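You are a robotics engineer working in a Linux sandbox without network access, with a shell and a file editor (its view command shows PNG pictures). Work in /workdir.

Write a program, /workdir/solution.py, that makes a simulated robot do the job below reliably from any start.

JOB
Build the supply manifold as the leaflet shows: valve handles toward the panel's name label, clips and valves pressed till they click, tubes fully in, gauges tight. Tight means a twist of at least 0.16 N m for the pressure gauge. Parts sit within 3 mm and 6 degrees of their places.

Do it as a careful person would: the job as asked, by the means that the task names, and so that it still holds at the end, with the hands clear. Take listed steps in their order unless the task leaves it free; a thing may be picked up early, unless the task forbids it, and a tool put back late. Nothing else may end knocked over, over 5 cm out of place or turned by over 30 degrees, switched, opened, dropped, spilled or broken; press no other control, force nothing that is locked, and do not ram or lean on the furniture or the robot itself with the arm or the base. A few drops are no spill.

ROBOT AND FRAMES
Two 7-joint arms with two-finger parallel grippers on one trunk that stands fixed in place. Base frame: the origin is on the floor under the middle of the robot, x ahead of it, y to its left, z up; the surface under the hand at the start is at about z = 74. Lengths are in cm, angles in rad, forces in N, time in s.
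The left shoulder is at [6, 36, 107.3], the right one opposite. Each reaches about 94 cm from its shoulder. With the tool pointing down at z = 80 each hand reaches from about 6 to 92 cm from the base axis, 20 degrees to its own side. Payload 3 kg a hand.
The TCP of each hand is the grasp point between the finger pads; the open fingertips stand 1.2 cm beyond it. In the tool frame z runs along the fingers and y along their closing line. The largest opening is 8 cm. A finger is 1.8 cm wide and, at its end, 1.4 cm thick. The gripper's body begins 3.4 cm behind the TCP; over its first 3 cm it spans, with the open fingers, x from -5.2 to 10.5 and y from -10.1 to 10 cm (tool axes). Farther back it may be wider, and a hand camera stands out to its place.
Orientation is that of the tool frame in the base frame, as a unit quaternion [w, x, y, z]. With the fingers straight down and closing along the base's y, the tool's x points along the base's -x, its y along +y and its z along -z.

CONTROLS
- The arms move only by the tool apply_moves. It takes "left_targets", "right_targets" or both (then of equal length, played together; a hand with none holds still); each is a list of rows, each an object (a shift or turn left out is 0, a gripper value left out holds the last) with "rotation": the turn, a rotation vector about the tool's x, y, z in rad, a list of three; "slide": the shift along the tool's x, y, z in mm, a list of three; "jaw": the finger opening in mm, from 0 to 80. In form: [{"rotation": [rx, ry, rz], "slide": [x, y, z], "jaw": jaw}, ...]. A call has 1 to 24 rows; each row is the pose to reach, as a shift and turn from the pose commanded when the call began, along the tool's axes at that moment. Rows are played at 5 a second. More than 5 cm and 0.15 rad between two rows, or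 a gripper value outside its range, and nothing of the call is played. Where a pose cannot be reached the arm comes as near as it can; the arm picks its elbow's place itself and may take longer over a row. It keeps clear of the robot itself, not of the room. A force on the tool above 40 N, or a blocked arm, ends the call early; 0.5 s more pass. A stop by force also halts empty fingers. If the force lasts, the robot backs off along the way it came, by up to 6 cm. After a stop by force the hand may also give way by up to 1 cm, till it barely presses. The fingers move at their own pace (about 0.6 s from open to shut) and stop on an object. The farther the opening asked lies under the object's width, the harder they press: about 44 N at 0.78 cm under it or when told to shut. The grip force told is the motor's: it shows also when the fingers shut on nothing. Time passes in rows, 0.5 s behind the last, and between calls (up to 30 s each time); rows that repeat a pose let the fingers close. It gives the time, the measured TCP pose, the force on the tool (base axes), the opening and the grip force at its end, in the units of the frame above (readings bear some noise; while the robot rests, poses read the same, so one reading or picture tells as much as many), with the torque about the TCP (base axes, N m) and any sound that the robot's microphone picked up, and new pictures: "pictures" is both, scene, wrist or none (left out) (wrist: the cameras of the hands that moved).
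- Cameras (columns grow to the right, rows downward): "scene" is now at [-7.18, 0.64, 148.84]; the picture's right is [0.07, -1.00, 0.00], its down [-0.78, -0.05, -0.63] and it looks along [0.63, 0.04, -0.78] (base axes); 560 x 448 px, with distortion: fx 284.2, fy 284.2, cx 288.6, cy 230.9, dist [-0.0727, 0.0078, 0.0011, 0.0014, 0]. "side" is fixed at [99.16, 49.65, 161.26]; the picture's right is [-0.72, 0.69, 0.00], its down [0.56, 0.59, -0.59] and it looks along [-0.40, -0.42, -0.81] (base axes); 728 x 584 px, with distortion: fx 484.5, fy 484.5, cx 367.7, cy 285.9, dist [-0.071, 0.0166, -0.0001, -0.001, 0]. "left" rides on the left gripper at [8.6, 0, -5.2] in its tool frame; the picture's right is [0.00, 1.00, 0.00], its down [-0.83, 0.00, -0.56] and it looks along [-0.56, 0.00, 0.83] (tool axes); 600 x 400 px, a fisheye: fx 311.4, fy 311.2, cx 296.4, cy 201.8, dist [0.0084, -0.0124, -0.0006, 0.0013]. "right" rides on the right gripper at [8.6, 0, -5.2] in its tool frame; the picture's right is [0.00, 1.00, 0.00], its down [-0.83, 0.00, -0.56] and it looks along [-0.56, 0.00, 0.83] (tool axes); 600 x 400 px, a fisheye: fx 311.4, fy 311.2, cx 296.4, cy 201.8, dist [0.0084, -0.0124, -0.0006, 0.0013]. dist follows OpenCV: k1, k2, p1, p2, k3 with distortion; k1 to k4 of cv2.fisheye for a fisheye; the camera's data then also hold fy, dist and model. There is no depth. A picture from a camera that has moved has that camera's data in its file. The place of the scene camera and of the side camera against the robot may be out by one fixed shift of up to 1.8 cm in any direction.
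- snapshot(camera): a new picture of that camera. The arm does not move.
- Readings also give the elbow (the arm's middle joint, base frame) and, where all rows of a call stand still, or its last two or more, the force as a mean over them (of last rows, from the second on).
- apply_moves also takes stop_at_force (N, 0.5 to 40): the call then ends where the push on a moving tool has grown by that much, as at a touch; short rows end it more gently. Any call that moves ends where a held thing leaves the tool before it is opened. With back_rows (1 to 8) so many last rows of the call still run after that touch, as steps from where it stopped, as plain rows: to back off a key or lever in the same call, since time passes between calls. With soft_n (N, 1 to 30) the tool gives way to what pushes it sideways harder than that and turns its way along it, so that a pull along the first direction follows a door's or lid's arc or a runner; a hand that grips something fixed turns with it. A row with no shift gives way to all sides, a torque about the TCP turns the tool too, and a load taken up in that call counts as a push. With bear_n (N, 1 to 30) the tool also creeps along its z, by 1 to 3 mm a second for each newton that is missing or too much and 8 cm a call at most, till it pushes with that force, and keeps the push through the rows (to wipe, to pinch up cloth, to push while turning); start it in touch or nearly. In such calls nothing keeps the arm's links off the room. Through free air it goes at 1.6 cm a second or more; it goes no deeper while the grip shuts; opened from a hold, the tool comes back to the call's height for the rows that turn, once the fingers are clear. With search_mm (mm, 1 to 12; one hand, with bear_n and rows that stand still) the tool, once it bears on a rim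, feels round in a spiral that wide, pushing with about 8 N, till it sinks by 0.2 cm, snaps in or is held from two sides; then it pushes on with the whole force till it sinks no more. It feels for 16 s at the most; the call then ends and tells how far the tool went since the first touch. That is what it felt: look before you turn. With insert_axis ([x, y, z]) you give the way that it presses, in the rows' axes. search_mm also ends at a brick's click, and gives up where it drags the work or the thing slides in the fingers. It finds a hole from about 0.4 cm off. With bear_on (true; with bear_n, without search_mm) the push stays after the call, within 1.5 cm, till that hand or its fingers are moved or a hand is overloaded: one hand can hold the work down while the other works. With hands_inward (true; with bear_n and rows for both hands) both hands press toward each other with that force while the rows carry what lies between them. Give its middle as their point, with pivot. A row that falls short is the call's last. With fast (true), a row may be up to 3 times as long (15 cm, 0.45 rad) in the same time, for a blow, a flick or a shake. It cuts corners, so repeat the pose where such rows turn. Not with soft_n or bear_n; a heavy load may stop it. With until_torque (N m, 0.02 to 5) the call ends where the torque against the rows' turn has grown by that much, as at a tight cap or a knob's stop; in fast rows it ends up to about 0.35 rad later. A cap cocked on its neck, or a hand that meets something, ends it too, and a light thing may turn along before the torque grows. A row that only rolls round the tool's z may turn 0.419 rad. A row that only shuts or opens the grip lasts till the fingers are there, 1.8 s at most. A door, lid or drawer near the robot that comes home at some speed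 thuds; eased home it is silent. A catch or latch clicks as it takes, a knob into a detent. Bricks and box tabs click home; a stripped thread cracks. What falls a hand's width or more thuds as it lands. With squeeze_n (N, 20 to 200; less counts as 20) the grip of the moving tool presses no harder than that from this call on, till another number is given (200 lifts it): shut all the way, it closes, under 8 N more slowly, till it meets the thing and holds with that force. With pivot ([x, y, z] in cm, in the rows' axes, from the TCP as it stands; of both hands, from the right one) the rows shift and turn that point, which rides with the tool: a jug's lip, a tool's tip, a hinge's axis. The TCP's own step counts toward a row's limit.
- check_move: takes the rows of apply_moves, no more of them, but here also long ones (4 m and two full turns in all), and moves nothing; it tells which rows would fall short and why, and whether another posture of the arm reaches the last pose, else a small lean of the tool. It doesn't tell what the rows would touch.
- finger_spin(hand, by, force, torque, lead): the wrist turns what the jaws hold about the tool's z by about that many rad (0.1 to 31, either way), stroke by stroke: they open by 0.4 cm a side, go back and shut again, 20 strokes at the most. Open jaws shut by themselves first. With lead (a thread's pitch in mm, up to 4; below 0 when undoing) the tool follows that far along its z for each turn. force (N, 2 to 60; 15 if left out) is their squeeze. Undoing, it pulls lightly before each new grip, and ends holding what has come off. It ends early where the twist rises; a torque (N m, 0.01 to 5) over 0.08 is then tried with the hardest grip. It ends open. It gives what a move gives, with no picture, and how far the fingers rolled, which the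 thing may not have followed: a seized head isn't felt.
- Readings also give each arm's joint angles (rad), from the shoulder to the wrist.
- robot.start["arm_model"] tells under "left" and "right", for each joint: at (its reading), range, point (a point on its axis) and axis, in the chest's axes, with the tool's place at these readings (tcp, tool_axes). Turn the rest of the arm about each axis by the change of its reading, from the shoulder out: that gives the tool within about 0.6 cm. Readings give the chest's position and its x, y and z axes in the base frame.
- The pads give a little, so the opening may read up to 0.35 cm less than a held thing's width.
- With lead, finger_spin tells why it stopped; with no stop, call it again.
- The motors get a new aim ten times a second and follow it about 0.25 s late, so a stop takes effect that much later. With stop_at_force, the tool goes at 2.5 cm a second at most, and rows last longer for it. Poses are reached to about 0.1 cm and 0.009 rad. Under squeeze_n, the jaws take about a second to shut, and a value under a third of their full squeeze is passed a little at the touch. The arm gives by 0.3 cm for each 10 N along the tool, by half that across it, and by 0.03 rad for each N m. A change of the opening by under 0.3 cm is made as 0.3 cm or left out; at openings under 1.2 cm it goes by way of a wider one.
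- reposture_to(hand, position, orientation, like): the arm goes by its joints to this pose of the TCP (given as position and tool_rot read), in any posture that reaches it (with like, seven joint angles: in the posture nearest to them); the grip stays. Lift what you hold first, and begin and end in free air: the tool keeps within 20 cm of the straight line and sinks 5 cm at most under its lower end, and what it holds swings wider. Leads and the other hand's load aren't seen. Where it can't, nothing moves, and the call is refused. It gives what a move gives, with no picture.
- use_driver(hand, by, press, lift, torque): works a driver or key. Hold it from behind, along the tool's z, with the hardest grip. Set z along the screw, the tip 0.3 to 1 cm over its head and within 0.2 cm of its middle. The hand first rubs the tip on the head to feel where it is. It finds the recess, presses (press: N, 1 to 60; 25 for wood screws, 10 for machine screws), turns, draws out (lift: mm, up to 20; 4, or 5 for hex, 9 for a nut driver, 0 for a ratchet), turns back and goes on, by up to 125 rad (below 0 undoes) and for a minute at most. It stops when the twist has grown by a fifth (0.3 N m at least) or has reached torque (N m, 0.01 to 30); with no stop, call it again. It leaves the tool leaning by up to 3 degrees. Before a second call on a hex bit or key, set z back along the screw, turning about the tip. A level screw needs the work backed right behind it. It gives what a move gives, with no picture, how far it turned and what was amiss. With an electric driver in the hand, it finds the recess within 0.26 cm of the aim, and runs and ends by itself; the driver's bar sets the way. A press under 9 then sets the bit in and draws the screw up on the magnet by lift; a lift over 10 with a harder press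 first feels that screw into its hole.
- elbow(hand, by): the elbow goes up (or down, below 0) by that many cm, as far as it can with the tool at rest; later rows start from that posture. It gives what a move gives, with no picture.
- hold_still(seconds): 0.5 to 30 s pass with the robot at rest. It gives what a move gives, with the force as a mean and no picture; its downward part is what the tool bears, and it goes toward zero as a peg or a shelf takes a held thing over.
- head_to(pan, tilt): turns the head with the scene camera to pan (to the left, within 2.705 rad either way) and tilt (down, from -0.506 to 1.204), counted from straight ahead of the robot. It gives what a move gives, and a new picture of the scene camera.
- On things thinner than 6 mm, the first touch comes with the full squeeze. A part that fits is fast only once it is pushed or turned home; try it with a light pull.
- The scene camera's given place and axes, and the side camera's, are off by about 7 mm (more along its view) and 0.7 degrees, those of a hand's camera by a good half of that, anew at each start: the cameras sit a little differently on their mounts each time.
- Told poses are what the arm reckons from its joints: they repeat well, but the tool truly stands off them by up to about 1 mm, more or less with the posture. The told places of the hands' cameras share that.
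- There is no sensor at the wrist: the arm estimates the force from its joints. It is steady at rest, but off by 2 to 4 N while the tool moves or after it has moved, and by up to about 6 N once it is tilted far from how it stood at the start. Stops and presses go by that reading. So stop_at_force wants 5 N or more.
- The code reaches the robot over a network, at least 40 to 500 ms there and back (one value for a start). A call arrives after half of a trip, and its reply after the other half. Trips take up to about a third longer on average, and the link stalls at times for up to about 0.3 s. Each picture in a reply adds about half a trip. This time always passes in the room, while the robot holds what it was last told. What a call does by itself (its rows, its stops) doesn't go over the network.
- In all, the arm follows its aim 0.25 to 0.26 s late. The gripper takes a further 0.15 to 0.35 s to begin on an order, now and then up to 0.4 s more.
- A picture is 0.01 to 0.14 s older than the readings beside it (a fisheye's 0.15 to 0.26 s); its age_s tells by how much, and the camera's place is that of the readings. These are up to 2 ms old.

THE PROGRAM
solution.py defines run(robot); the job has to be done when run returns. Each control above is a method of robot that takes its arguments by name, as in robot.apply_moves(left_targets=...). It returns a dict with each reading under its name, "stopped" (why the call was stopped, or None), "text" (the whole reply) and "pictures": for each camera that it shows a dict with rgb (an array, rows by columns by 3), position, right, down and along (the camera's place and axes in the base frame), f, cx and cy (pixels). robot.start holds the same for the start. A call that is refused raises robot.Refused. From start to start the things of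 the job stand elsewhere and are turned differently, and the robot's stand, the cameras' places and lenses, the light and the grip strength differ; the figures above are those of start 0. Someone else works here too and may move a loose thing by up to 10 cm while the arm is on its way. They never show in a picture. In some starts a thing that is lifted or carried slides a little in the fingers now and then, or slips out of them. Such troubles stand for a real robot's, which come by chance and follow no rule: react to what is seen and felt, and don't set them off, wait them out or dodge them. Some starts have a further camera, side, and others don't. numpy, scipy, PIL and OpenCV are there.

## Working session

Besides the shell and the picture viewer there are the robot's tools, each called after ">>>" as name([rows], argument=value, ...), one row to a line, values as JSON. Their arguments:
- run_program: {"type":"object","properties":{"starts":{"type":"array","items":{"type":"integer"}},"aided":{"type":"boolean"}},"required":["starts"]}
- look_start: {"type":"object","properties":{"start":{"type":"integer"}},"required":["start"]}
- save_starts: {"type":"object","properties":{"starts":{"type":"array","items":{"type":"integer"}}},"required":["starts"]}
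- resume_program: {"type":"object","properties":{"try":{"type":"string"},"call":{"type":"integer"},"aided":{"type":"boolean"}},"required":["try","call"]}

Start 0 reads:
clock: 0.0
left_position: [57.4, 22.24, 104.73]
left_tool_rot: [0.0, 0.0, 1.0, 0.0]
left_wrist_force: [0.0, 0.0, 0.0]
left_wrist_torque: [0.0, 0.0, 0.0]
left_opening: 8.0
left_gripper_force: 0.0
left_joint angles: [0.169, -0.021, 0.091, 2.157, 0.002, 1.005, 0.26]
left_elbow: [13.3, 34.0, 139.1]
right_position: [62.49, -29.63, 105.07]
right_tool_rot: [0.0, -0.001, 1.0, 0.0]
right_wrist_force: [-0.1, 0.0, 0.0]
right_wrist_torque: [0.01, -0.01, -0.01]
right_opening: 8.0
right_gripper_force: 0.0
right_joint angles: [0.087, 0.08, 0.026, 2.023, -0.003, 1.038, 0.113]
right_elbow: [16.7, -34.91, 138.1]
chest position: [0.03, 0.01, 107.28]
chest axes: [[1.0, 0.0, 0.0], [0.0, 1.0, 0.0], [0.0, 0.0, 1.0]]
head pan, tilt: [0.07, 0.892]
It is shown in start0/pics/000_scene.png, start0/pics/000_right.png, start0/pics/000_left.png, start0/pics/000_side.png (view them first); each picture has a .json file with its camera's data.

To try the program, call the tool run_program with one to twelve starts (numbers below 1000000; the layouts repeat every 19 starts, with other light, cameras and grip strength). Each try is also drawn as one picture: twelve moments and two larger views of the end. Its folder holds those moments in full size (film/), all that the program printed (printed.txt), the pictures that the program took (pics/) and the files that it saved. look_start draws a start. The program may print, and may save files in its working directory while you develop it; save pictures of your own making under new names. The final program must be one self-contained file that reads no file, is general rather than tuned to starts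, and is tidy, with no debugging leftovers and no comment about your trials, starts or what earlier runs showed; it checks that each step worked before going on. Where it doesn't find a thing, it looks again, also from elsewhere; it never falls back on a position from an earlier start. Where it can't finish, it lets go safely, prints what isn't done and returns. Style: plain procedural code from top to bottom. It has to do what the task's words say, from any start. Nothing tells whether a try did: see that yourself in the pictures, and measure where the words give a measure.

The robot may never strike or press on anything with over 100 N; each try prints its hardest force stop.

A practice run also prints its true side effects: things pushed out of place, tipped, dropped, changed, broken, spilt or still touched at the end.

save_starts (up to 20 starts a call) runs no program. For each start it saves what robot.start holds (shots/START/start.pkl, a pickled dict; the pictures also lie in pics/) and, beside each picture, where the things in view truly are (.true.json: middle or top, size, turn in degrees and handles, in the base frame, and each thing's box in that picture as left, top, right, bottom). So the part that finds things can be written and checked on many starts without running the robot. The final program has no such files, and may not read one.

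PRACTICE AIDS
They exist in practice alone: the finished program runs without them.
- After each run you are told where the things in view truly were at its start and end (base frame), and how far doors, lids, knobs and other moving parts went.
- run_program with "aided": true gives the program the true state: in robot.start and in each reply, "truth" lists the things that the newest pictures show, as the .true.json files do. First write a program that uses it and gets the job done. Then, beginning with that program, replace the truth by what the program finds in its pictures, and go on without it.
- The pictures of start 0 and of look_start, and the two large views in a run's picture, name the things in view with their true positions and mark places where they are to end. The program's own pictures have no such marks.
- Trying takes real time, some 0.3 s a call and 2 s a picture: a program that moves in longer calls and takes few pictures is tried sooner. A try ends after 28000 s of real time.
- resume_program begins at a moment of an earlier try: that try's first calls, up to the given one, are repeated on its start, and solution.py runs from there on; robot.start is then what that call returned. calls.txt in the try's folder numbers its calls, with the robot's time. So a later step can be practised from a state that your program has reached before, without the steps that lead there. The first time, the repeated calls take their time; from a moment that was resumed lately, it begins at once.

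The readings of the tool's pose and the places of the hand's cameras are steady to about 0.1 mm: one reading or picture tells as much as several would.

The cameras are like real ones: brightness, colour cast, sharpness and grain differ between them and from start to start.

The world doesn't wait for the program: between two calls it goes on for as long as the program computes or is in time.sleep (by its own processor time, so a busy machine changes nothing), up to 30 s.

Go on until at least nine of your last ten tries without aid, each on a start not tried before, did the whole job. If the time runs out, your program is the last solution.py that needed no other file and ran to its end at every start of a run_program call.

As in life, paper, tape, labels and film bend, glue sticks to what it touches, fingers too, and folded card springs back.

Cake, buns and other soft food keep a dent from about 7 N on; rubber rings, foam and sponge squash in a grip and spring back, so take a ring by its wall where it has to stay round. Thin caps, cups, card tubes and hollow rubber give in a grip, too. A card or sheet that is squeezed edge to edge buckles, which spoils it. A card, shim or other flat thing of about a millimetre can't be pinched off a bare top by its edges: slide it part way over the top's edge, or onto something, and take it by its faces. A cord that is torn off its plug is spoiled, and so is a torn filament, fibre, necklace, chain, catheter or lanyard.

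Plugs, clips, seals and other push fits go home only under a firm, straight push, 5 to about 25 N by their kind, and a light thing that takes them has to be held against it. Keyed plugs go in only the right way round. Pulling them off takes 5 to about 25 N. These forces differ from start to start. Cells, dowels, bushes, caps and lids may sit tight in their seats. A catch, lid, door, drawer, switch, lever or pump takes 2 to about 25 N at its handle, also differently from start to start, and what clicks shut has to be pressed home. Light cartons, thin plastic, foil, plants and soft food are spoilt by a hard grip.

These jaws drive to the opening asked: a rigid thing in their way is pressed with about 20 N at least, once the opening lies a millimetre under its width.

```bash
cd /workdir; ls -laR . | head -60; for f in start0/pics/*.json; do echo $f; cat $f; echo; done
```

```text
.:
total 16
drwxr-xr-x  4 agent agent 4096 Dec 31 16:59 .
drwxr-xr-x 22 root  root  4096 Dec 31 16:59 ..
drwxr-xr-x  2 agent agent 4096 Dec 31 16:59 pics
drwxr-xr-x  3 agent agent 4096 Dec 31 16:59 start0

./pics:
total 8
drwxr-xr-x 2 agent agent 4096 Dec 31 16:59 .
drwxr-xr-x 4 agent agent 4096 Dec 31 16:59 ..

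./start0:
total 12
drwxr-xr-x 3 agent agent 4096 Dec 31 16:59 .
drwxr-xr-x 4 agent agent 4096 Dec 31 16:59 ..
drwxr-xr-x 2 agent agent 4096 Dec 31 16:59 pics

./start0/pics:
total 1720
drwxr-xr-x 2 agent agent   4096 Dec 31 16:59 .
drwxr-xr-x 3 agent agent   4096 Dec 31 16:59 ..
-rw-r--r-- 1 agent agent    272 Jan  1  1970 000_left.json
-rw-r--r-- 1 agent agent 390197 Jan  1  1970 000_left.png
-rw-r--r-- 1 agent agent    271 Jan  1  1970 000_right.json
-rw-r--r-- 1 agent agent 292103 Jan  1  1970 000_right.png
-rw-r--r-- 1 agent agent    272 Jan  1  1970 000_scene.json
-rw-r--r-- 1 agent agent 388835 Jan  1  1970 000_scene.png
-rw-r--r-- 1 agent agent    272 Jan  1  1970 000_side.json
-rw-r--r-- 1 agent agent 655618 Jan  1  1970 000_side.png
start0/pics/000_left.json
{"position": [48.84, 22.28, 109.84], "right": [0.0005, 1.0, -0.0002], "down": [0.8264, -0.0003, 0.5631], "along": [0.5631, -0.0005, -0.8265], "f": 311.4, "cx": 296.4, "cy": 201.8, "fy": 311.2, "dist": [0.0084, -0.0124, -0.0006, 0.0013], "model": "fisheye", "age_s": 0.186}
start0/pics/000_right.json
{"position": [53.8, -29.67, 110.24], "right": [-0.0006, 1.0, -0.0008], "down": [0.8267, 0.001, 0.5626], "along": [0.5626, -0.0004, -0.8267], "f": 311.4, "cx": 296.4, "cy": 201.8, "fy": 311.2, "dist": [0.0084, -0.0124, -0.0006, 0.0013], "model": "fisheye", "age_s": 0.208}
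start0/pics/000_scene.json
{"position": [-7.18, 0.64, 148.84], "right": [0.0697, -0.9976, 0.0], "down": [-0.7761, -0.0542, -0.6282], "along": [0.6267, 0.0438, -0.778], "f": 284.2, "cx": 288.6, "cy": 230.9, "fy": 284.2, "dist": [-0.0727, 0.0078, 0.0011, 0.0014, 0], "model": "radial", "age_s": 0.014}
start0/pics/000_side.json
{"position": [99.16, 49.65, 161.26], "right": [-0.7242, 0.6896, 0.0], "down": [0.5588, 0.5869, -0.586], "along": [-0.4041, -0.4244, -0.8103], "f": 484.5, "cx": 367.7, "cy": 285.9, "fy": 484.5, "dist": [-0.071, 0.0166, -0.0001, -0.001, 0], "model": "radial", "age_s": 0.09}
```

View /workdir/start0/pics/000_scene.png

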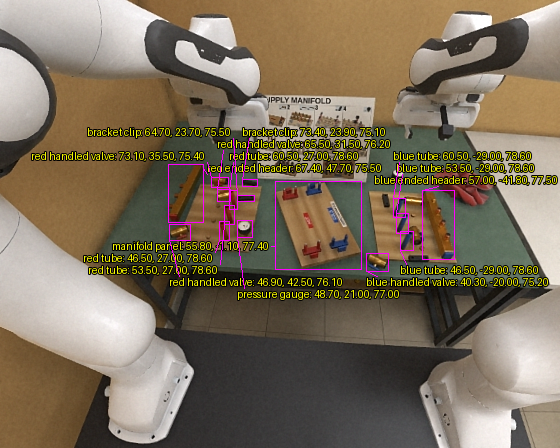

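View /workdir/start0/pics/000_right.png

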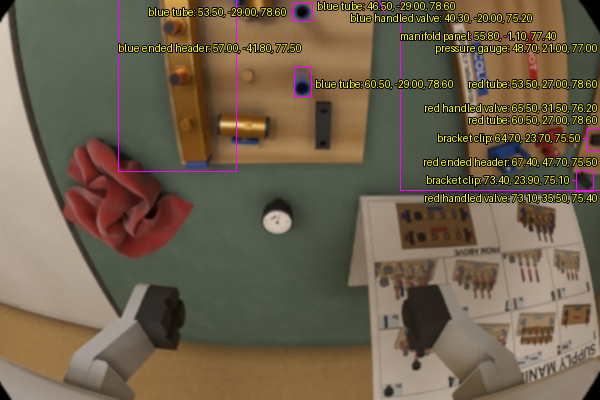

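View /workdir/start0/pics/000_left.png

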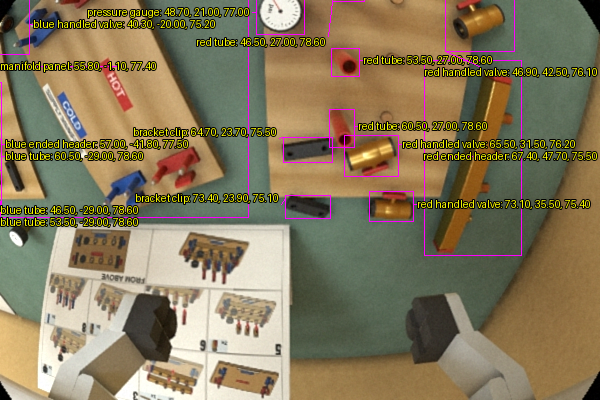

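View /workdir/start0/pics/000_side.png

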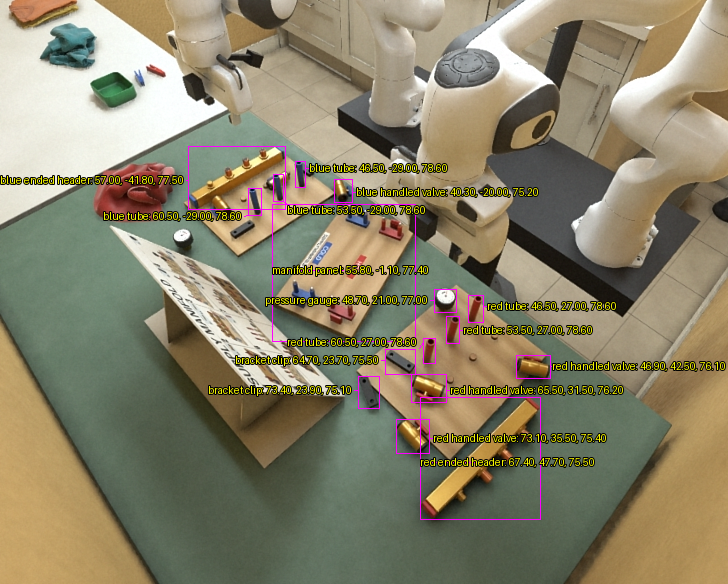

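>>> save_starts(starts=[0,1,2,3,4,5,6,7,8,9,10,11,12,13,14,15,16,17,18])

```text
shots/0: start.pkl, pics/000_scene.true.json, pics/000_right.true.json, pics/000_left.true.json, pics/000_side.true.json
shots/1: start.pkl, pics/000_scene.true.json, pics/000_right.true.json, pics/000_left.true.json, pics/000_side.true.json
shots/2: start.pkl, pics/000_scene.true.json, pics/000_right.true.json, pics/000_left.true.json, pics/000_side.true.json
shots/3: start.pkl, pics/000_scene.true.json, pics/000_right.true.json, pics/000_left.true.json, pics/000_side.true.json
shots/4: start.pkl, pics/000_scene.true.json, pics/000_right.true.json, pics/000_left.true.json, pics/000_side.true.json
shots/5: start.pkl, pics/000_scene.true.json, pics/000_right.true.json, pics/000_left.true.json, pics/000_side.true.json
shots/6: start.pkl, pics/000_scene.true.json, pics/000_right.true.json, pics/000_left.true.json, pics/000_side.true.json
shots/7: start.pkl, pics/000_scene.true.json, pics/000_right.true.json, pics/000_left.true.json, pics/000_side.true.json
shots/8: start.pkl, pics/000_scene.true.json, pics/000_right.true.json, pics/000_left.true.json, pics/000_side.true.json
shots/9: start.pkl, pics/000_scene.true.json, pics/000_right.true.json, pics/000_left.true.json, pics/000_side.true.json
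shots/10: start.pkl, pics/000_scene.true.json, pics/000_right.true.json, pics/000_left.true.json, pics/000_side.true.json
shots/11: start.pkl, pics/000_scene.true.json, pics/000_right.true.json, pics/000_left.true.json, pics/000_side.true.json
shots/12: start.pkl, pics/000_scene.true.json, pics/000_right.true.json, pics/000_left.true.json, pics/000_side.true.json
shots/13: start.pkl, pics/000_scene.true.json, pics/000_right.true.json, pics/000_left.true.json, pics/000_side.true.json
shots/14: start.pkl, pics/000_scene.true.json, pics/000_right.true.json, pics/000_left.true.json, pics/000_side.true.json
shots/15: start.pkl, pics/000_scene.true.json, pics/000_right.true.json, pics/000_left.true.json, pics/000_side.true.json
shots/16: start.pkl, pics/000_scene.true.json, pics/000_right.true.json, pics/000_left.true.json, pics/000_side.true.json
shots/17: start.pkl, pics/000_scene.true.json, pics/000_right.true.json, pics/000_left.true.json, pics/000_side.true.json
shots/18: start.pkl, pics/000_scene.true.json, pics/000_right.true.json, pics/000_left.true.json, pics/000_side.true.json
```

```bash
cd /workdir; nproc; free -g; python3 -c "import sys,numpy,scipy,cv2,PIL;print(sys.version,numpy.__version__,scipy.__version__,cv2.__version__)"; pip list 2>/dev/null | head -80
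```

```text
2
               total        used        free      shared  buff/cache   available
Mem:               3           0           3           0           0           3
Swap:              0           0           0
3.13.15 (main, Aug  5 2026, 12:25:43) [GCC 15.3.0] 2.3.5 1.16.1 4.12.0
```

```bash
cd /workdir; ls shots/0 shots/0/pics; for f in shots/0/pics/*.true.json; do echo $f; cat $f; echo; done; python3 -c "
import pickle
d=pickle.load(open('shots/0/start.pkl','rb'))
for k,v in d.items():
    if k=='pictures':
        for c,p in v.items(): print(c,{a:(b.shape if hasattr(b,'shape') and b.ndim>1 else b) for a,b in p.items()})
    else: print(k,':',v)
"
```

```text
shots/0:
pics
start.pkl

shots/0/pics:
000_left.json
000_left.png
000_left.true.json
000_right.json
000_right.png
000_right.true.json
000_scene.json
000_scene.png
000_scene.true.json
000_side.json
000_side.png
000_side.true.json
shots/0/pics/000_left.true.json
{"time_s": 0.0, "things": [{"name": "manifold panel", "centre": [55.8, -1.1, 77.4], "size": [33.0, 19.0, 6.7], "yaw": 20.0, "tilt": 0, "foot_top_z": [74.0, 80.7], "box": [-13, -88, 248, 217]}, {"name": "red ended header", "centre": [67.4, 47.7, 75.5], "size": [28.0, 3.0, 5.3], "yaw": -3.0, "tilt": 90, "foot_top_z": [74.0, 77.0], "box": [424, 60, 521, 255]}, {"name": "red tube", "centre": [46.5, 27.0, 78.6], "size": [1.6, 1.6, 7.5], "yaw": -90.0, "tilt": 0, "foot_top_z": [74.9, 82.4], "box": [332, -23, 364, 1]}, {"name": "red tube", "centre": [53.5, 27.0, 78.6], "size": [1.6, 1.6, 7.5], "yaw": -90.0, "tilt": 0, "foot_top_z": [74.9, 82.4], "box": [331, 48, 359, 76]}, {"name": "red tube", "centre": [60.5, 27.0, 78.6], "size": [1.6, 1.6, 7.5], "yaw": -90.0, "tilt": 0, "foot_top_z": [74.9, 82.4], "box": [329, 109, 354, 147]}, {"name": "blue ended header",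 "centre": [57.0, -41.8, 77.5], "size": [28.0, 3.0, 5.3], "yaw": 0.0, "tilt": 0, "foot_top_z": [74.9, 80.2], "box": [-54, 82, 1, 204]}, {"name": "blue tube", "centre": [46.5, -29.0, 78.6], "size": [1.6, 1.6, 7.5], "yaw": -90.0, "tilt": 0, "foot_top_z": [74.9, 82.4], "box": [-40, 59, -17, 83]}, {"name": "blue tube", "centre": [53.5, -29.0, 78.6], "size": [1.6, 1.6, 7.5], "yaw": -90.0, "tilt": 0, "foot_top_z": [74.9, 82.4], "box": [-48, 101, -10, 132]}, {"name": "blue tube", "centre": [60.5, -29.0, 78.6], "size": [1.6, 1.6, 7.5], "yaw": -90.0, "tilt": 0, "foot_top_z": [74.9, 82.4], "box": [-34, 139, 1, 170]}, {"name": "red handled valve", "centre": [46.9, 42.5, 76.1], "size": [2.8, 4.1, 5.9], "yaw": -149.0, "tilt": 90, "foot_top_z": [74.1, 78.1], "box": [445, -12, 514, 51]}, {"name": "red handled valve", "centre": [73.1, 35.5, 75.4], "size": [2.8, 4.1, 5.9], "yaw": 150.0, "tilt": 90, "foot_top_z": [74.0, 76.8], "box": [369, 191, 413, 221]}, {"name": "red handled valve", "centre": [65.5, 31.5, 76.2], "size": [2.8, 4.1, 5.9], "yaw": 22.0, "tilt": 90, "foot_top_z": [74.6, 77.8], "box": [344, 135, 398, 176]}, {"name": "pressure gauge", "centre": [48.7, 21.0, 77.0], "size": [4.2, 4.2, 4.3], "yaw": -16.0, "tilt": 0, "foot_top_z": [74.9, 79.2], "box": [256, -10, 304, 34]}, {"name": "bracket clip", "centre": [73.4, 23.9, 75.1], "size": [1.8, 5.8, 1.2], "yaw": 155.0, "tilt": 16, "foot_top_z": [74.0, 76.2], "box": [285, 195, 330, 218]}, {"name": "bracket clip", "centre": [64.7, 23.7, 75.5], "size": [1.8, 5.8, 1.2], "yaw": -170.0, "tilt": 0, "foot_top_z": [74.9, 76.1], "box": [283, 137, 332, 162]}, {"name": "blue handled valve", "centre": [40.3, -20.0, 75.2], "size": [2.8, 4.1, 5.9], "yaw": 150.0, "tilt": 90, "foot_top_z": [73.2, 77.2], "box": [-30, -16, 29, 54]}]}
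shots/0/pics/000_right.true.json
{"time_s": 0.0, "things": [{"name": "manifold panel", "centre": [55.8, -1.1, 77.4], "size": [33.0, 19.0, 6.7], "yaw": 20.0, "tilt": 0, "foot_top_z": [74.0, 80.7], "box": [400, -114, 622, 190]}, {"name": "red ended header", "centre": [67.4, 47.7, 75.5], "size": [28.0, 3.0, 5.3], "yaw": -3.0, "tilt": 90, "foot_top_z": [74.0, 77.0], "box": [609, 130, 647, 217]}, {"name": "red tube", "centre": [46.5, 27.0, 78.6], "size": [1.6, 1.6, 7.5], "yaw": -90.0, "tilt": 0, "foot_top_z": [74.9, 82.4]}, {"name": "red tube", "centre": [53.5, 27.0, 78.6], "size": [1.6, 1.6, 7.5], "yaw": -90.0, "tilt": 0, "foot_top_z": [74.9, 82.4], "box": [618, 76, 636, 95]}, {"name": "red tube", "centre": [60.5, 27.0, 78.6], "size": [1.6, 1.6, 7.5], "yaw": -90.0, "tilt": 0, "foot_top_z": [74.9, 82.4], "box": [610, 114, 644, 143]}, {"name": "blue ended header", "centre": [57.0, -41.8, 77.5], "size": [28.0, 3.0, 5.3], "yaw": 0.0, "tilt": 0, "foot_top_z": [74.9, 80.2], "box": [118, -79, 236, 171]}, {"name": "blue tube", "centre": [46.5, -29.0, 78.6], "size": [1.6, 1.6, 7.5], "yaw": -90.0, "tilt": 0, "foot_top_z": [74.9, 82.4], "box": [292, -71, 313, -41]}, {"name": "blue tube", "centre": [53.5, -29.0, 78.6], "size": [1.6, 1.6, 7.5], "yaw": -90.0, "tilt": 0, "foot_top_z": [74.9, 82.4], "box": [293, 3, 312, 21]}, {"name": "blue tube", "centre": [60.5, -29.0, 78.6], "size": [1.6, 1.6, 7.5], "yaw": -90.0, "tilt": 0, "foot_top_z": [74.9, 82.4], "box": [294, 67, 311, 97]}, {"name": "red handled valve", "centre": [46.9, 42.5, 76.1], "size": [2.8, 4.1, 5.9], "yaw": -149.0, "tilt": 90, "foot_top_z": [74.1, 78.1]}, {"name": "red handled valve", "centre": [73.1, 35.5, 75.4], "size": [2.8, 4.1, 5.9], "yaw": 150.0, "tilt": 90, "foot_top_z": [74.0, 76.8], "box": [602, 170, 623, 192]}, {"name":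 "red handled valve", "centre": [65.5, 31.5, 76.2], "size": [2.8, 4.1, 5.9], "yaw": 22.0, "tilt": 90, "foot_top_z": [74.6, 77.8], "box": [607, 130, 635, 164]}, {"name": "pressure gauge", "centre": [48.7, 21.0, 77.0], "size": [4.2, 4.2, 4.3], "yaw": -16.0, "tilt": 0, "foot_top_z": [74.9, 79.2], "box": [601, 28, 630, 72]}, {"name": "bracket clip", "centre": [73.4, 23.9, 75.1], "size": [1.8, 5.8, 1.2], "yaw": 155.0, "tilt": 16, "foot_top_z": [74.0, 76.2], "box": [576, 170, 593, 191]}, {"name": "bracket clip", "centre": [64.7, 23.7, 75.5], "size": [1.8, 5.8, 1.2], "yaw": -170.0, "tilt": 0, "foot_top_z": [74.9, 76.1], "box": [587, 128, 614, 151]}, {"name": "blue handled valve", "centre": [40.3, -20.0, 75.2], "size": [2.8, 4.1, 5.9], "yaw": 150.0, "tilt": 90, "foot_top_z": [73.2, 77.2], "box": [350, -112, 419, -61]}]}
shots/0/pics/000_scene.true.json
{"time_s": 0.0, "things": [{"name": "manifold panel", "centre": [55.8, -1.1, 77.4], "size": [33.0, 19.0, 6.7], "yaw": 20.0, "tilt": 0, "foot_top_z": [74.0, 80.7], "box": [275, 181, 361, 269]}, {"name": "red ended header", "centre": [67.4, 47.7, 75.5], "size": [28.0, 3.0, 5.3], "yaw": -3.0, "tilt": 90, "foot_top_z": [74.0, 77.0], "box": [168, 164, 203, 222]}, {"name": "red tube", "centre": [46.5, 27.0, 78.6], "size": [1.6, 1.6, 7.5], "yaw": -90.0, "tilt": 0, "foot_top_z": [74.9, 82.4], "box": [219, 221, 229, 240]}, {"name": "red tube", "centre": [53.5, 27.0, 78.6], "size": [1.6, 1.6, 7.5], "yaw": -90.0, "tilt": 0, "foot_top_z": [74.9, 82.4], "box": [224, 205, 234, 224]}, {"name": "red tube", "centre": [60.5, 27.0, 78.6], "size": [1.6, 1.6, 7.5], "yaw": -90.0, "tilt": 0, "foot_top_z": [74.9, 82.4], "box": [229, 190, 237, 209]}, {"name": "blue ended header", "centre": [57.0, -41.8, 77.5], "size": [28.0, 3.0, 5.3], "yaw": 0.0, "tilt":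 0, "foot_top_z": [74.9, 80.2], "box": [422, 190, 454, 259]}, {"name": "blue tube", "centre": [46.5, -29.0, 78.6], "size": [1.6, 1.6, 7.5], "yaw": -90.0, "tilt": 0, "foot_top_z": [74.9, 82.4], "box": [400, 231, 413, 250]}, {"name": "blue tube", "centre": [53.5, -29.0, 78.6], "size": [1.6, 1.6, 7.5], "yaw": -90.0, "tilt": 0, "foot_top_z": [74.9, 82.4], "box": [396, 213, 408, 233]}, {"name": "blue tube", "centre": [60.5, -29.0, 78.6], "size": [1.6, 1.6, 7.5], "yaw": -90.0, "tilt": 0, "foot_top_z": [74.9, 82.4], "box": [393, 198, 405, 217]}, {"name": "red handled valve", "centre": [46.9, 42.5, 76.1], "size": [2.8, 4.1, 5.9], "yaw": -149.0, "tilt": 90, "foot_top_z": [74.1, 78.1], "box": [169, 224, 190, 240]}, {"name": "red handled valve", "centre": [73.1, 35.5, 75.4], "size": [2.8, 4.1, 5.9], "yaw": 150.0, "tilt": 90, "foot_top_z": [74.0, 76.8], "box": [211, 177, 228, 187]}, {"name": "red handled valve", "centre": [65.5, 31.5, 76.2], "size": [2.8, 4.1, 5.9], "yaw": 22.0, "tilt": 90, "foot_top_z": [74.6, 77.8], "box": [217, 189, 230, 201]}, {"name": "pressure gauge", "centre": [48.7, 21.0, 77.0], "size": [4.2, 4.2, 4.3], "yaw": -16.0, "tilt": 0, "foot_top_z": [74.9, 79.2], "box": [237, 220, 252, 237]}, {"name": "bracket clip", "centre": [73.4, 23.9, 75.1], "size": [1.8, 5.8, 1.2], "yaw": 155.0, "tilt": 16, "foot_top_z": [74.0, 76.2], "box": [242, 179, 257, 186]}, {"name": "bracket clip", "centre": [64.7, 23.7, 75.5], "size": [1.8, 5.8, 1.2], "yaw": -170.0, "tilt": 0, "foot_top_z": [74.9, 76.1], "box": [237, 195, 254, 201]}, {"name": "blue handled valve", "centre": [40.3, -20.0, 75.2], "size": [2.8, 4.1, 5.9], "yaw": 150.0, "tilt": 90, "foot_top_z": [73.2, 77.2], "box": [366, 253, 388, 271]}]}
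shots/0/pics/000_side.true.json
{"time_s": 0.0, "things": [{"name": "manifold panel", "centre": [55.8, -1.1, 77.4], "size": [33.0, 19.0, 6.7], "yaw": 20.0, "tilt": 0, "foot_top_z": [74.0, 80.7], "box": [272, 204, 415, 341]}, {"name": "red ended header", "centre": [67.4, 47.7, 75.5], "size": [28.0, 3.0, 5.3], "yaw": -3.0, "tilt": 90, "foot_top_z": [74.0, 77.0], "box": [420, 397, 540, 519]}, {"name": "red tube", "centre": [46.5, 27.0, 78.6], "size": [1.6, 1.6, 7.5], "yaw": -90.0, "tilt": 0, "foot_top_z": [74.9, 82.4], "box": [468, 295, 483, 322]}, {"name": "red tube", "centre": [53.5, 27.0, 78.6], "size": [1.6, 1.6, 7.5], "yaw": -90.0, "tilt": 0, "foot_top_z": [74.9, 82.4], "box": [446, 316, 459, 343]}, {"name": "red tube", "centre": [60.5, 27.0, 78.6], "size": [1.6, 1.6, 7.5], "yaw": -90.0, "tilt": 0, "foot_top_z": [74.9, 82.4], "box": [423, 338, 435, 363]}, {"name": "blue ended header", "centre": [57.0, -41.8, 77.5], "size": [28.0, 3.0, 5.3], "yaw": 0.0, "tilt": 0, "foot_top_z": [74.9, 80.2], "box": [188, 146, 285, 209]}, {"name": "blue tube", "centre": [46.5, -29.0, 78.6], "size": [1.6, 1.6, 7.5], "yaw": -90.0, "tilt": 0, "foot_top_z": [74.9, 82.4], "box": [295, 161, 305, 187]}, {"name": "blue tube", "centre": [53.5, -29.0, 78.6], "size": [1.6, 1.6, 7.5], "yaw": -90.0, "tilt": 0, "foot_top_z": [74.9, 82.4], "box": [273, 174, 283, 201]}, {"name": "blue tube", "centre": [60.5, -29.0, 78.6], "size": [1.6, 1.6, 7.5], "yaw": -90.0, "tilt": 0, "foot_top_z": [74.9, 82.4], "box": [248, 188, 261, 215]}, {"name": "red handled valve", "centre": [46.9, 42.5, 76.1], "size": [2.8, 4.1, 5.9], "yaw": -149.0, "tilt": 90, "foot_top_z": [74.1, 78.1], "box": [516, 355, 550, 378]}, {"name": "red handled valve", "centre": [73.1, 35.5, 75.4], "size": [2.8, 4.1, 5.9], "yaw": 150.0, "tilt": 90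, "foot_top_z": [74.0, 76.8], "box": [396, 419, 429, 453]}, {"name": "red handled valve", "centre": [65.5, 31.5, 76.2], "size": [2.8, 4.1, 5.9], "yaw": 22.0, "tilt": 90, "foot_top_z": [74.6, 77.8], "box": [411, 374, 446, 402]}, {"name": "pressure gauge", "centre": [48.7, 21.0, 77.0], "size": [4.2, 4.2, 4.3], "yaw": -16.0, "tilt": 0, "foot_top_z": [74.9, 79.2], "box": [434, 289, 456, 312]}, {"name": "bracket clip", "centre": [73.4, 23.9, 75.1], "size": [1.8, 5.8, 1.2], "yaw": 155.0, "tilt": 16, "foot_top_z": [74.0, 76.2], "box": [358, 376, 379, 408]}, {"name": "bracket clip", "centre": [64.7, 23.7, 75.5], "size": [1.8, 5.8, 1.2], "yaw": -170.0, "tilt": 0, "foot_top_z": [74.9, 76.1], "box": [385, 349, 415, 374]}, {"name": "blue handled valve", "centre": [40.3, -20.0, 75.2], "size": [2.8, 4.1, 5.9], "yaw": 150.0, "tilt": 90, "foot_top_z": [73.2, 77.2], "box": [334, 179, 352, 202]}]}
stopped : None
text : clock: 0.0
left_position: [57.4, 22.24, 104.73]
left_tool_rot: [0.0, 0.0, 1.0, 0.0]
left_wrist_force: [0.0, 0.0, 0.0]
left_wrist_torque: [0.0, 0.0, 0.0]
left_opening: 8.0
left_gripper_force: 0.0
left_joint angles: [0.169, -0.021, 0.091, 2.157, 0.002, 1.005, 0.26]
left_elbow: [13.3, 34.0, 139.1]
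right_position: [62.49, -29.63, 105.07]
right_tool_rot: [0.0, -0.001, 1.0, 0.0]
right_wrist_force: [-0.1, 0.0, 0.0]
right_wrist_torque: [0.01, -0.01, -0.01]
right_opening: 8.0
right_gripper_force: 0.0
right_joint angles: [0.087, 0.08, 0.026, 2.023, -0.003, 1.038, 0.113]
right_elbow: [16.7, -34.91, 138.1]
chest position: [0.03, 0.01, 107.28]
chest axes: [[1.0, 0.0, 0.0], [0.0, 1.0, 0.0], [0.0, 0.0, 1.0]]
head pan, tilt: [0.07, 0.892]
clock : 0.0
left_position : [57.4, 22.24, 104.73]
left_tool_rot : [0.0, 0.0, 1.0, 0.0]
left_wrist_force : [0.0, 0.0, 0.0]
left_wrist_torque : [0.0, 0.0, 0.0]
left_opening : 8.0
left_gripper_force : 0.0
left_joint angles : [0.169, -0.021, 0.091, 2.157, 0.002, 1.005, 0.26]
left_elbow : [13.3, 34.0, 139.1]
right_position : [62.49, -29.63, 105.07]
right_tool_rot : [0.0, -0.001, 1.0, 0.0]
right_wrist_force : [-0.1, 0.0, 0.0]
right_wrist_torque : [0.01, -0.01, -0.01]
right_opening : 8.0
right_gripper_force : 0.0
right_joint angles : [0.087, 0.08, 0.026, 2.023, -0.003, 1.038, 0.113]
right_elbow : [16.7, -34.91, 138.1]
chest position : [0.03, 0.01, 107.28]
chest axes : [[1.0, 0.0, 0.0], [0.0, 1.0, 0.0], [0.0, 0.0, 1.0]]
head pan, tilt : [0.07, 0.892]
scene {'position': array([ -7.18,   0.64, 148.84]), 'right': array([ 0.0697, -0.9976,  0.    ]), 'down': array([-0.7761, -0.0542, -0.6282]), 'along': array([ 0.6267,  0.0438, -0.778 ]), 'f': 284.2, 'cx': 288.6, 'cy': 230.9, 'fy': 284.2, 'dist': array([-0.0727,  0.0078,  0.0011,  0.0014,  0.    ]), 'model': 'radial', 'age_s': 0.014, 'rgb': (448, 560, 3)}
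right {'position': array([ 53.8 , -29.67, 110.24]), 'right': array([-6.e-04,  1.e+00, -8.e-04]), 'down': array([0.8267, 0.001 , 0.5626]), 'along': array([ 5.626e-01, -4.000e-04, -8.267e-01]), 'f': 311.4, 'cx': 296.4, 'cy': 201.8, 'fy': 311.2, 'dist': array([ 0.0084, -0.0124, -0.0006,  0.0013]), 'model': 'fisheye', 'age_s': 0.208, 'rgb': (400, 600, 3)}
left {'position': array([ 48.84,  22.28, 109.84]), 'right': array([ 5.e-04,  1.e+00, -2.e-04]), 'down': array([ 8.264e-01, -3.000e-04,  5.631e-01]), 'along': array([ 5.631e-01, -5.000e-04, -8.265e-01]), 'f': 311.4, 'cx': 296.4, 'cy': 201.8, 'fy': 311.2, 'dist': array([ 0.0084, -0.0124, -0.0006,  0.0013]), 'model': 'fisheye', 'age_s': 0.186, 'rgb': (400, 600, 3)}
side {'position': array([ 99.16,  49.65, 161.26]), 'right': array([-0.7242,  0.6896,  0.    ]), 'down': array([ 0.5588,  0.5869, -0.586 ]), 'along': array([-0.4041, -0.4244, -0.8103]), 'f': 484.5, 'cx': 367.7, 'cy': 285.9, 'fy': 484.5, 'dist': array([-0.071 ,  0.0166, -0.0001, -0.001 ,  0.    ]), 'model': 'radial', 'age_s': 0.09, 'rgb': (584, 728, 3)}
arm_model : {'left': {'at': [0.16982, -0.02129, 0.09146, 2.1581, 0.00209, 1.00444, 0.25988], 'range': [[-2.86234, 2.86234], [-1.72788, 1.72788], [-2.86234, 2.86234], [0.10472, 3.03687], [-2.86234, 2.86234], [-0.57596, 3.12414], [-3.64774, 2.07694]], 'point': [[6.0, 36.0, 0.0], [6.0, 36.0, 0.0], [5.34, 36.11, 31.59], [13.31, 33.98, 31.77], [48.9, 24.5, 18.14], [48.9, 24.5, 18.14], [57.41, 22.23, 7.44]], 'axis': [[0.0, 0.0, -1.0], [0.169, 0.9856, 0.0], [0.021, -0.0036, -0.9998], [0.2583, 0.9661, 0.0019], [-0.8157, 0.217, 0.5363], [0.2572, 0.9664, 0.0002], [-0.0003, -0.0001, 1.0]], 'slides': [False, False, False, False, False, False, False], 'tcp': [57.41, 22.24, -2.56], 'tool_axes': [[-1.0, 0.0003, -0.0003], [0.0003, 1.0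, 0.0001], [0.0003, 0.0001, -1.0]]}, 'right': {'at': [0.08657, 0.08029, 0.02653, 2.02284, -0.00314, 1.0383, 0.11345], 'range': [[-2.86234, 2.86234], [-1.72788, 1.72788], [-2.86234, 2.86234], [0.10472, 3.03687], [-2.86234, 2.86234], [-0.57596, 3.12414], [-3.64774, 2.07694]], 'point': [[6.0, -36.0, 0.0], [6.0, -36.0, 0.0], [8.53, -35.78, 31.5], [16.7, -34.85, 30.84], [53.73, -30.63, 18.45], [53.73, -30.63, 18.45], [62.47, -29.63, 7.76]], 'axis': [[0.0, 0.0, 1.0], [-0.0864, 0.9963, 0.0], [0.0799, 0.0069, 0.9968], [-0.1127, 0.9936, 0.0021], [0.856, 0.0982, -0.5076], [-0.1142, 0.9935, -0.0005], [0.0002, -0.0005, -1.0]], 'slides': [False, False, False, False, False, False, False], 'tcp': [62.48, -29.63, -2.24], 'tool_axes': [[-1.0, -0.001, -0.0002], [-0.001, 1.0, -0.0005], [0.0002, -0.0005, -1.0]]}}
```

```bash
cd /workdir; mkdir -p v; cat > montage.py <<'EOF'
import sys
from PIL import Image, ImageDraw
def montage(paths, out, cols, scale=1.0, crop=None, labels=None):
    ims=[]
    for p in paths:
        im=Image.open(p).convert('RGB') if isinstance(p,str) else Image.fromarray(p)
        if crop: im=im.crop(crop)
        if scale!=1: im=im.resize((int(im.width*scale),int(im.height*scale)),Image.LANCZOS)
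        ims.append(im)
    w=max(i.width for i in ims);h=max(i.height for i in ims)
    rows=(len(ims)+cols-1)//cols
    M=Image.new('RGB',(w*cols,h*rows))
    for k,im in enumerate(ims):
        M.paste(im,((k%cols)*w,(k//cols)*h))
        if labels:
            d=ImageDraw.Draw(M); d.rectangle([(k%cols)*w,(k//cols)*h,(k%cols)*w+7*len(str(labels[k]))+4,(k//cols)*h+13],fill=(0,0,0)); d.text(((k%cols)*w+2,(k//cols)*h+1),str(labels[k]),fill=(255,255,0))
    M.save(out)
EOF
python3 -c "
from montage import *
montage([f'shots/{i}/pics/000_side.png' for i in range(1,7)],'v/a.png',3,0.9,labels=range(1,7))
montage([f'shots/{i}/pics/000_scene.png' for i in range(0,9)],'v/b.png',3,1.6,crop=(100,70,500,320),labels=range(0,9))
"
python3 - <<'EOF'
import json
for i in range(19):
    print('---',i)
    seen={}
    for c in ['scene','side','left','right']:
        for t in json.load(open(f'/workdir/shots/{i}/pics/000_{c}.true.json'))['things']:
            seen[(t['name'],tuple(t['centre']))]=t
    for k in sorted(seen):
        t=seen[k]
        if i<4: print(t['name'],t['centre'],t['size'],t['yaw'],t['tilt'],t['foot_top_z'],{a:b for a,b in t.items() if a not in('name','centre','size','yaw','tilt','foot_top_z','box')})
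EOF
```

```text
--- 0
blue ended header [57.0, -41.8, 77.5] [28.0, 3.0, 5.3] 0.0 0 [74.9, 80.2] {}
blue handled valve [40.3, -20.0, 75.2] [2.8, 4.1, 5.9] 150.0 90 [73.2, 77.2] {}
blue tube [46.5, -29.0, 78.6] [1.6, 1.6, 7.5] -90.0 0 [74.9, 82.4] {}
blue tube [53.5, -29.0, 78.6] [1.6, 1.6, 7.5] -90.0 0 [74.9, 82.4] {}
blue tube [60.5, -29.0, 78.6] [1.6, 1.6, 7.5] -90.0 0 [74.9, 82.4] {}
bracket clip [64.7, 23.7, 75.5] [1.8, 5.8, 1.2] -170.0 0 [74.9, 76.1] {}
bracket clip [73.4, 23.9, 75.1] [1.8, 5.8, 1.2] 155.0 16 [74.0, 76.2] {}
manifold panel [55.8, -1.1, 77.4] [33.0, 19.0, 6.7] 20.0 0 [74.0, 80.7] {}
pressure gauge [48.7, 21.0, 77.0] [4.2, 4.2, 4.3] -16.0 0 [74.9, 79.2] {}
red ended header [67.4, 47.7, 75.5] [28.0, 3.0, 5.3] -3.0 90 [74.0, 77.0] {}
red handled valve [46.9, 42.5, 76.1] [2.8, 4.1, 5.9] -149.0 90 [74.1, 78.1] {}
red handled valve [65.5, 31.5, 76.2] [2.8, 4.1, 5.9] 22.0 90 [74.6, 77.8] {}
red handled valve [73.1, 35.5, 75.4] [2.8, 4.1, 5.9] 150.0 90 [74.0, 76.8] {}
red tube [46.5, 27.0, 78.6] [1.6, 1.6, 7.5] -90.0 0 [74.9, 82.4] {}
red tube [53.5, 27.0, 78.6] [1.6, 1.6, 7.5] -90.0 0 [74.9, 82.4] {}
red tube [60.5, 27.0, 78.6] [1.6, 1.6, 7.5] -90.0 0 [74.9, 82.4] {}
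--- 1
blue ended header [54.1, -42.9, 77.5] [28.0, 3.0, 5.3] -8.0 0 [74.9, 80.2] {}
blue handled valve [49.6, -23.1, 76.1] [2.8, 4.1, 5.9] -19.0 90 [74.1, 78.1] {}
blue tube [45.4, -28.7, 78.6] [1.6, 1.6, 7.5] -98.0 0 [74.9, 82.4] {}
blue tube [52.4, -29.7, 78.6] [1.6, 1.6, 7.5] -98.0 0 [74.9, 82.4] {}
blue tube [59.3, -30.7, 78.6] [1.6, 1.6, 7.5] -98.0 0 [74.9, 82.4] {}
bracket clip [64.3, 19.5, 75.5] [1.8, 5.8, 1.2] -27.0 0 [74.9, 76.1] {}
bracket clip [72.3, 30.4, 75.5] [1.8, 5.8, 1.2] -147.0 0 [74.9, 76.1] {}
manifold panel [56.9, -2.8, 77.4] [33.0, 19.0, 6.7] 5.0 0 [74.0, 80.7] {}
pressure gauge [63.0, 30.7, 77.0] [4.2, 4.2, 4.3] 76.0 0 [74.9, 79.2] {}
red ended header [55.2, 42.8, 77.5] [28.0, 3.0, 5.3] 148.0 0 [74.9, 80.2] {}
red handled valve [42.2, 36.5, 75.4] [2.8, 4.1, 5.9] -116.0 90 [74.0, 76.8] {}
red handled valve [43.9, 21.9, 75.8] [2.8, 4.1, 5.9] -87.0 90 [73.4, 78.3] {}
red handled valve [57.2, 20.6, 76.1] [2.8, 4.1, 5.9] 1.0 90 [74.1, 78.1] {}
red tube [46.3, 29.8, 78.6] [1.6, 1.6, 7.5] -103.0 0 [74.9, 82.4] {}
red tube [53.1, 28.2, 78.6] [1.6, 1.6, 7.5] -103.0 0 [74.9, 82.4] {}
red tube [59.9, 26.6, 78.6] [1.6, 1.6, 7.5] -103.0 0 [74.9, 82.4] {}
--- 2
blue ended header [52.2, -46.4, 77.5] [28.0, 3.0, 5.3] 1.0 0 [74.9, 80.2] {}
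blue handled valve [40.7, -23.0, 75.2] [2.8, 4.1, 5.9] 99.0 90 [73.2, 77.2] {}
blue tube [41.4, -33.8, 78.6] [1.6, 1.6, 7.5] -89.0 0 [74.9, 82.4] {}
blue tube [48.4, -33.7, 78.6] [1.6, 1.6, 7.5] -89.0 0 [74.9, 82.4] {}
blue tube [55.4, -33.6, 78.6] [1.6, 1.6, 7.5] -89.0 0 [74.9, 82.4] {}
bracket clip [41.0, 14.3, 75.5] [1.8, 5.8, 1.2] -120.0 0 [74.9, 76.1] {}
bracket clip [60.2, 14.4, 75.5] [1.8, 5.8, 1.2] 85.0 0 [74.9, 76.1] {}
manifold panel [56.7, -6.7, 77.4] [33.0, 19.0, 6.7] -87.0 0 [74.0, 80.7] {}
pressure gauge [66.0, 19.7, 77.0] [4.2, 4.2, 4.3] 115.0 0 [74.9, 79.2] {}
red ended header [55.9, 40.4, 77.0] [28.0, 3.0, 5.3] 176.0 25 [74.0, 80.1] {}
red handled valve [36.1, 26.4, 75.8] [2.8, 4.1, 5.9] -165.0 90 [73.4, 78.3] {}
red handled valve [55.1, 30.6, 76.1] [2.8, 4.1, 5.9] -159.0 90 [74.1, 78.1] {}
red handled valve [58.6, 20.0, 76.1] [2.8, 4.1, 5.9] 88.0 90 [74.1, 78.1] {}
red tube [41.0, 21.6, 78.6] [1.6, 1.6, 7.5] -89.0 0 [74.9, 82.4] {}
red tube [48.0, 21.7, 78.6] [1.6, 1.6, 7.5] -89.0 0 [74.9, 82.4] {}
red tube [55.0, 21.8, 78.6] [1.6, 1.6, 7.5] -89.0 0 [74.9, 82.4] {}
--- 3
blue ended header [57.0, -36.8, 77.5] [28.0, 3.0, 5.3] 0.0 0 [74.9, 80.2] {}
blue handled valve [42.4, -30.8, 76.1] [2.8, 4.1, 5.9] -72.0 90 [74.1, 78.1] {}
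blue tube [46.5, -24.0, 78.6] [1.6, 1.6, 7.5] -90.0 0 [74.9, 82.4] {}
blue tube [53.5, -24.0, 78.6] [1.6, 1.6, 7.5] -90.0 0 [74.9, 82.4] {}
blue tube [60.5, -24.0, 78.6] [1.6, 1.6, 7.5] -90.0 0 [74.9, 82.4] {}
bracket clip [46.5, 26.0, 75.3] [1.8, 5.8, 1.2] 144.0 15 [74.0, 76.7] {}
bracket clip [68.5, 30.1, 75.5] [1.8, 5.8, 1.2] 120.0 0 [74.9, 76.1] {}
manifold panel [58.1, 3.0, 77.4] [33.0, 19.0, 6.7] -90.0 0 [74.0, 80.7] {}
pressure gauge [71.7, 38.1, 77.0] [4.2, 4.2, 4.3] 85.0 0 [74.9, 79.2] {}
red ended header [59.7, 47.3, 77.5] [28.0, 3.0, 5.3] 8.0 0 [74.9, 80.2] {}
red handled valve [40.7, 34.7, 75.4] [2.8, 4.1, 5.9] 16.0 90 [74.0, 76.8] {}
red handled valve [53.0, 40.2, 77.8] [2.8, 4.1, 5.9] -94.0 0 [74.9, 80.8] {}
red handled valve [60.0, 39.7, 77.8] [2.8, 4.1, 5.9] -94.0 0 [74.9, 80.8] {}
red tube [46.2, 34.7, 78.6] [1.6, 1.6, 7.5] -94.0 0 [74.9, 82.4] {}
red tube [53.2, 34.2, 78.6] [1.6, 1.6, 7.5] -94.0 0 [74.9, 82.4] {}
red tube [60.2, 33.7, 78.6] [1.6, 1.6, 7.5] -94.0 0 [74.9, 82.4] {}
--- 4
--- 5
--- 6
--- 7
--- 8
--- 9
--- 10
--- 11
--- 12
--- 13
--- 14
--- 15
--- 16
--- 17
--- 18
```

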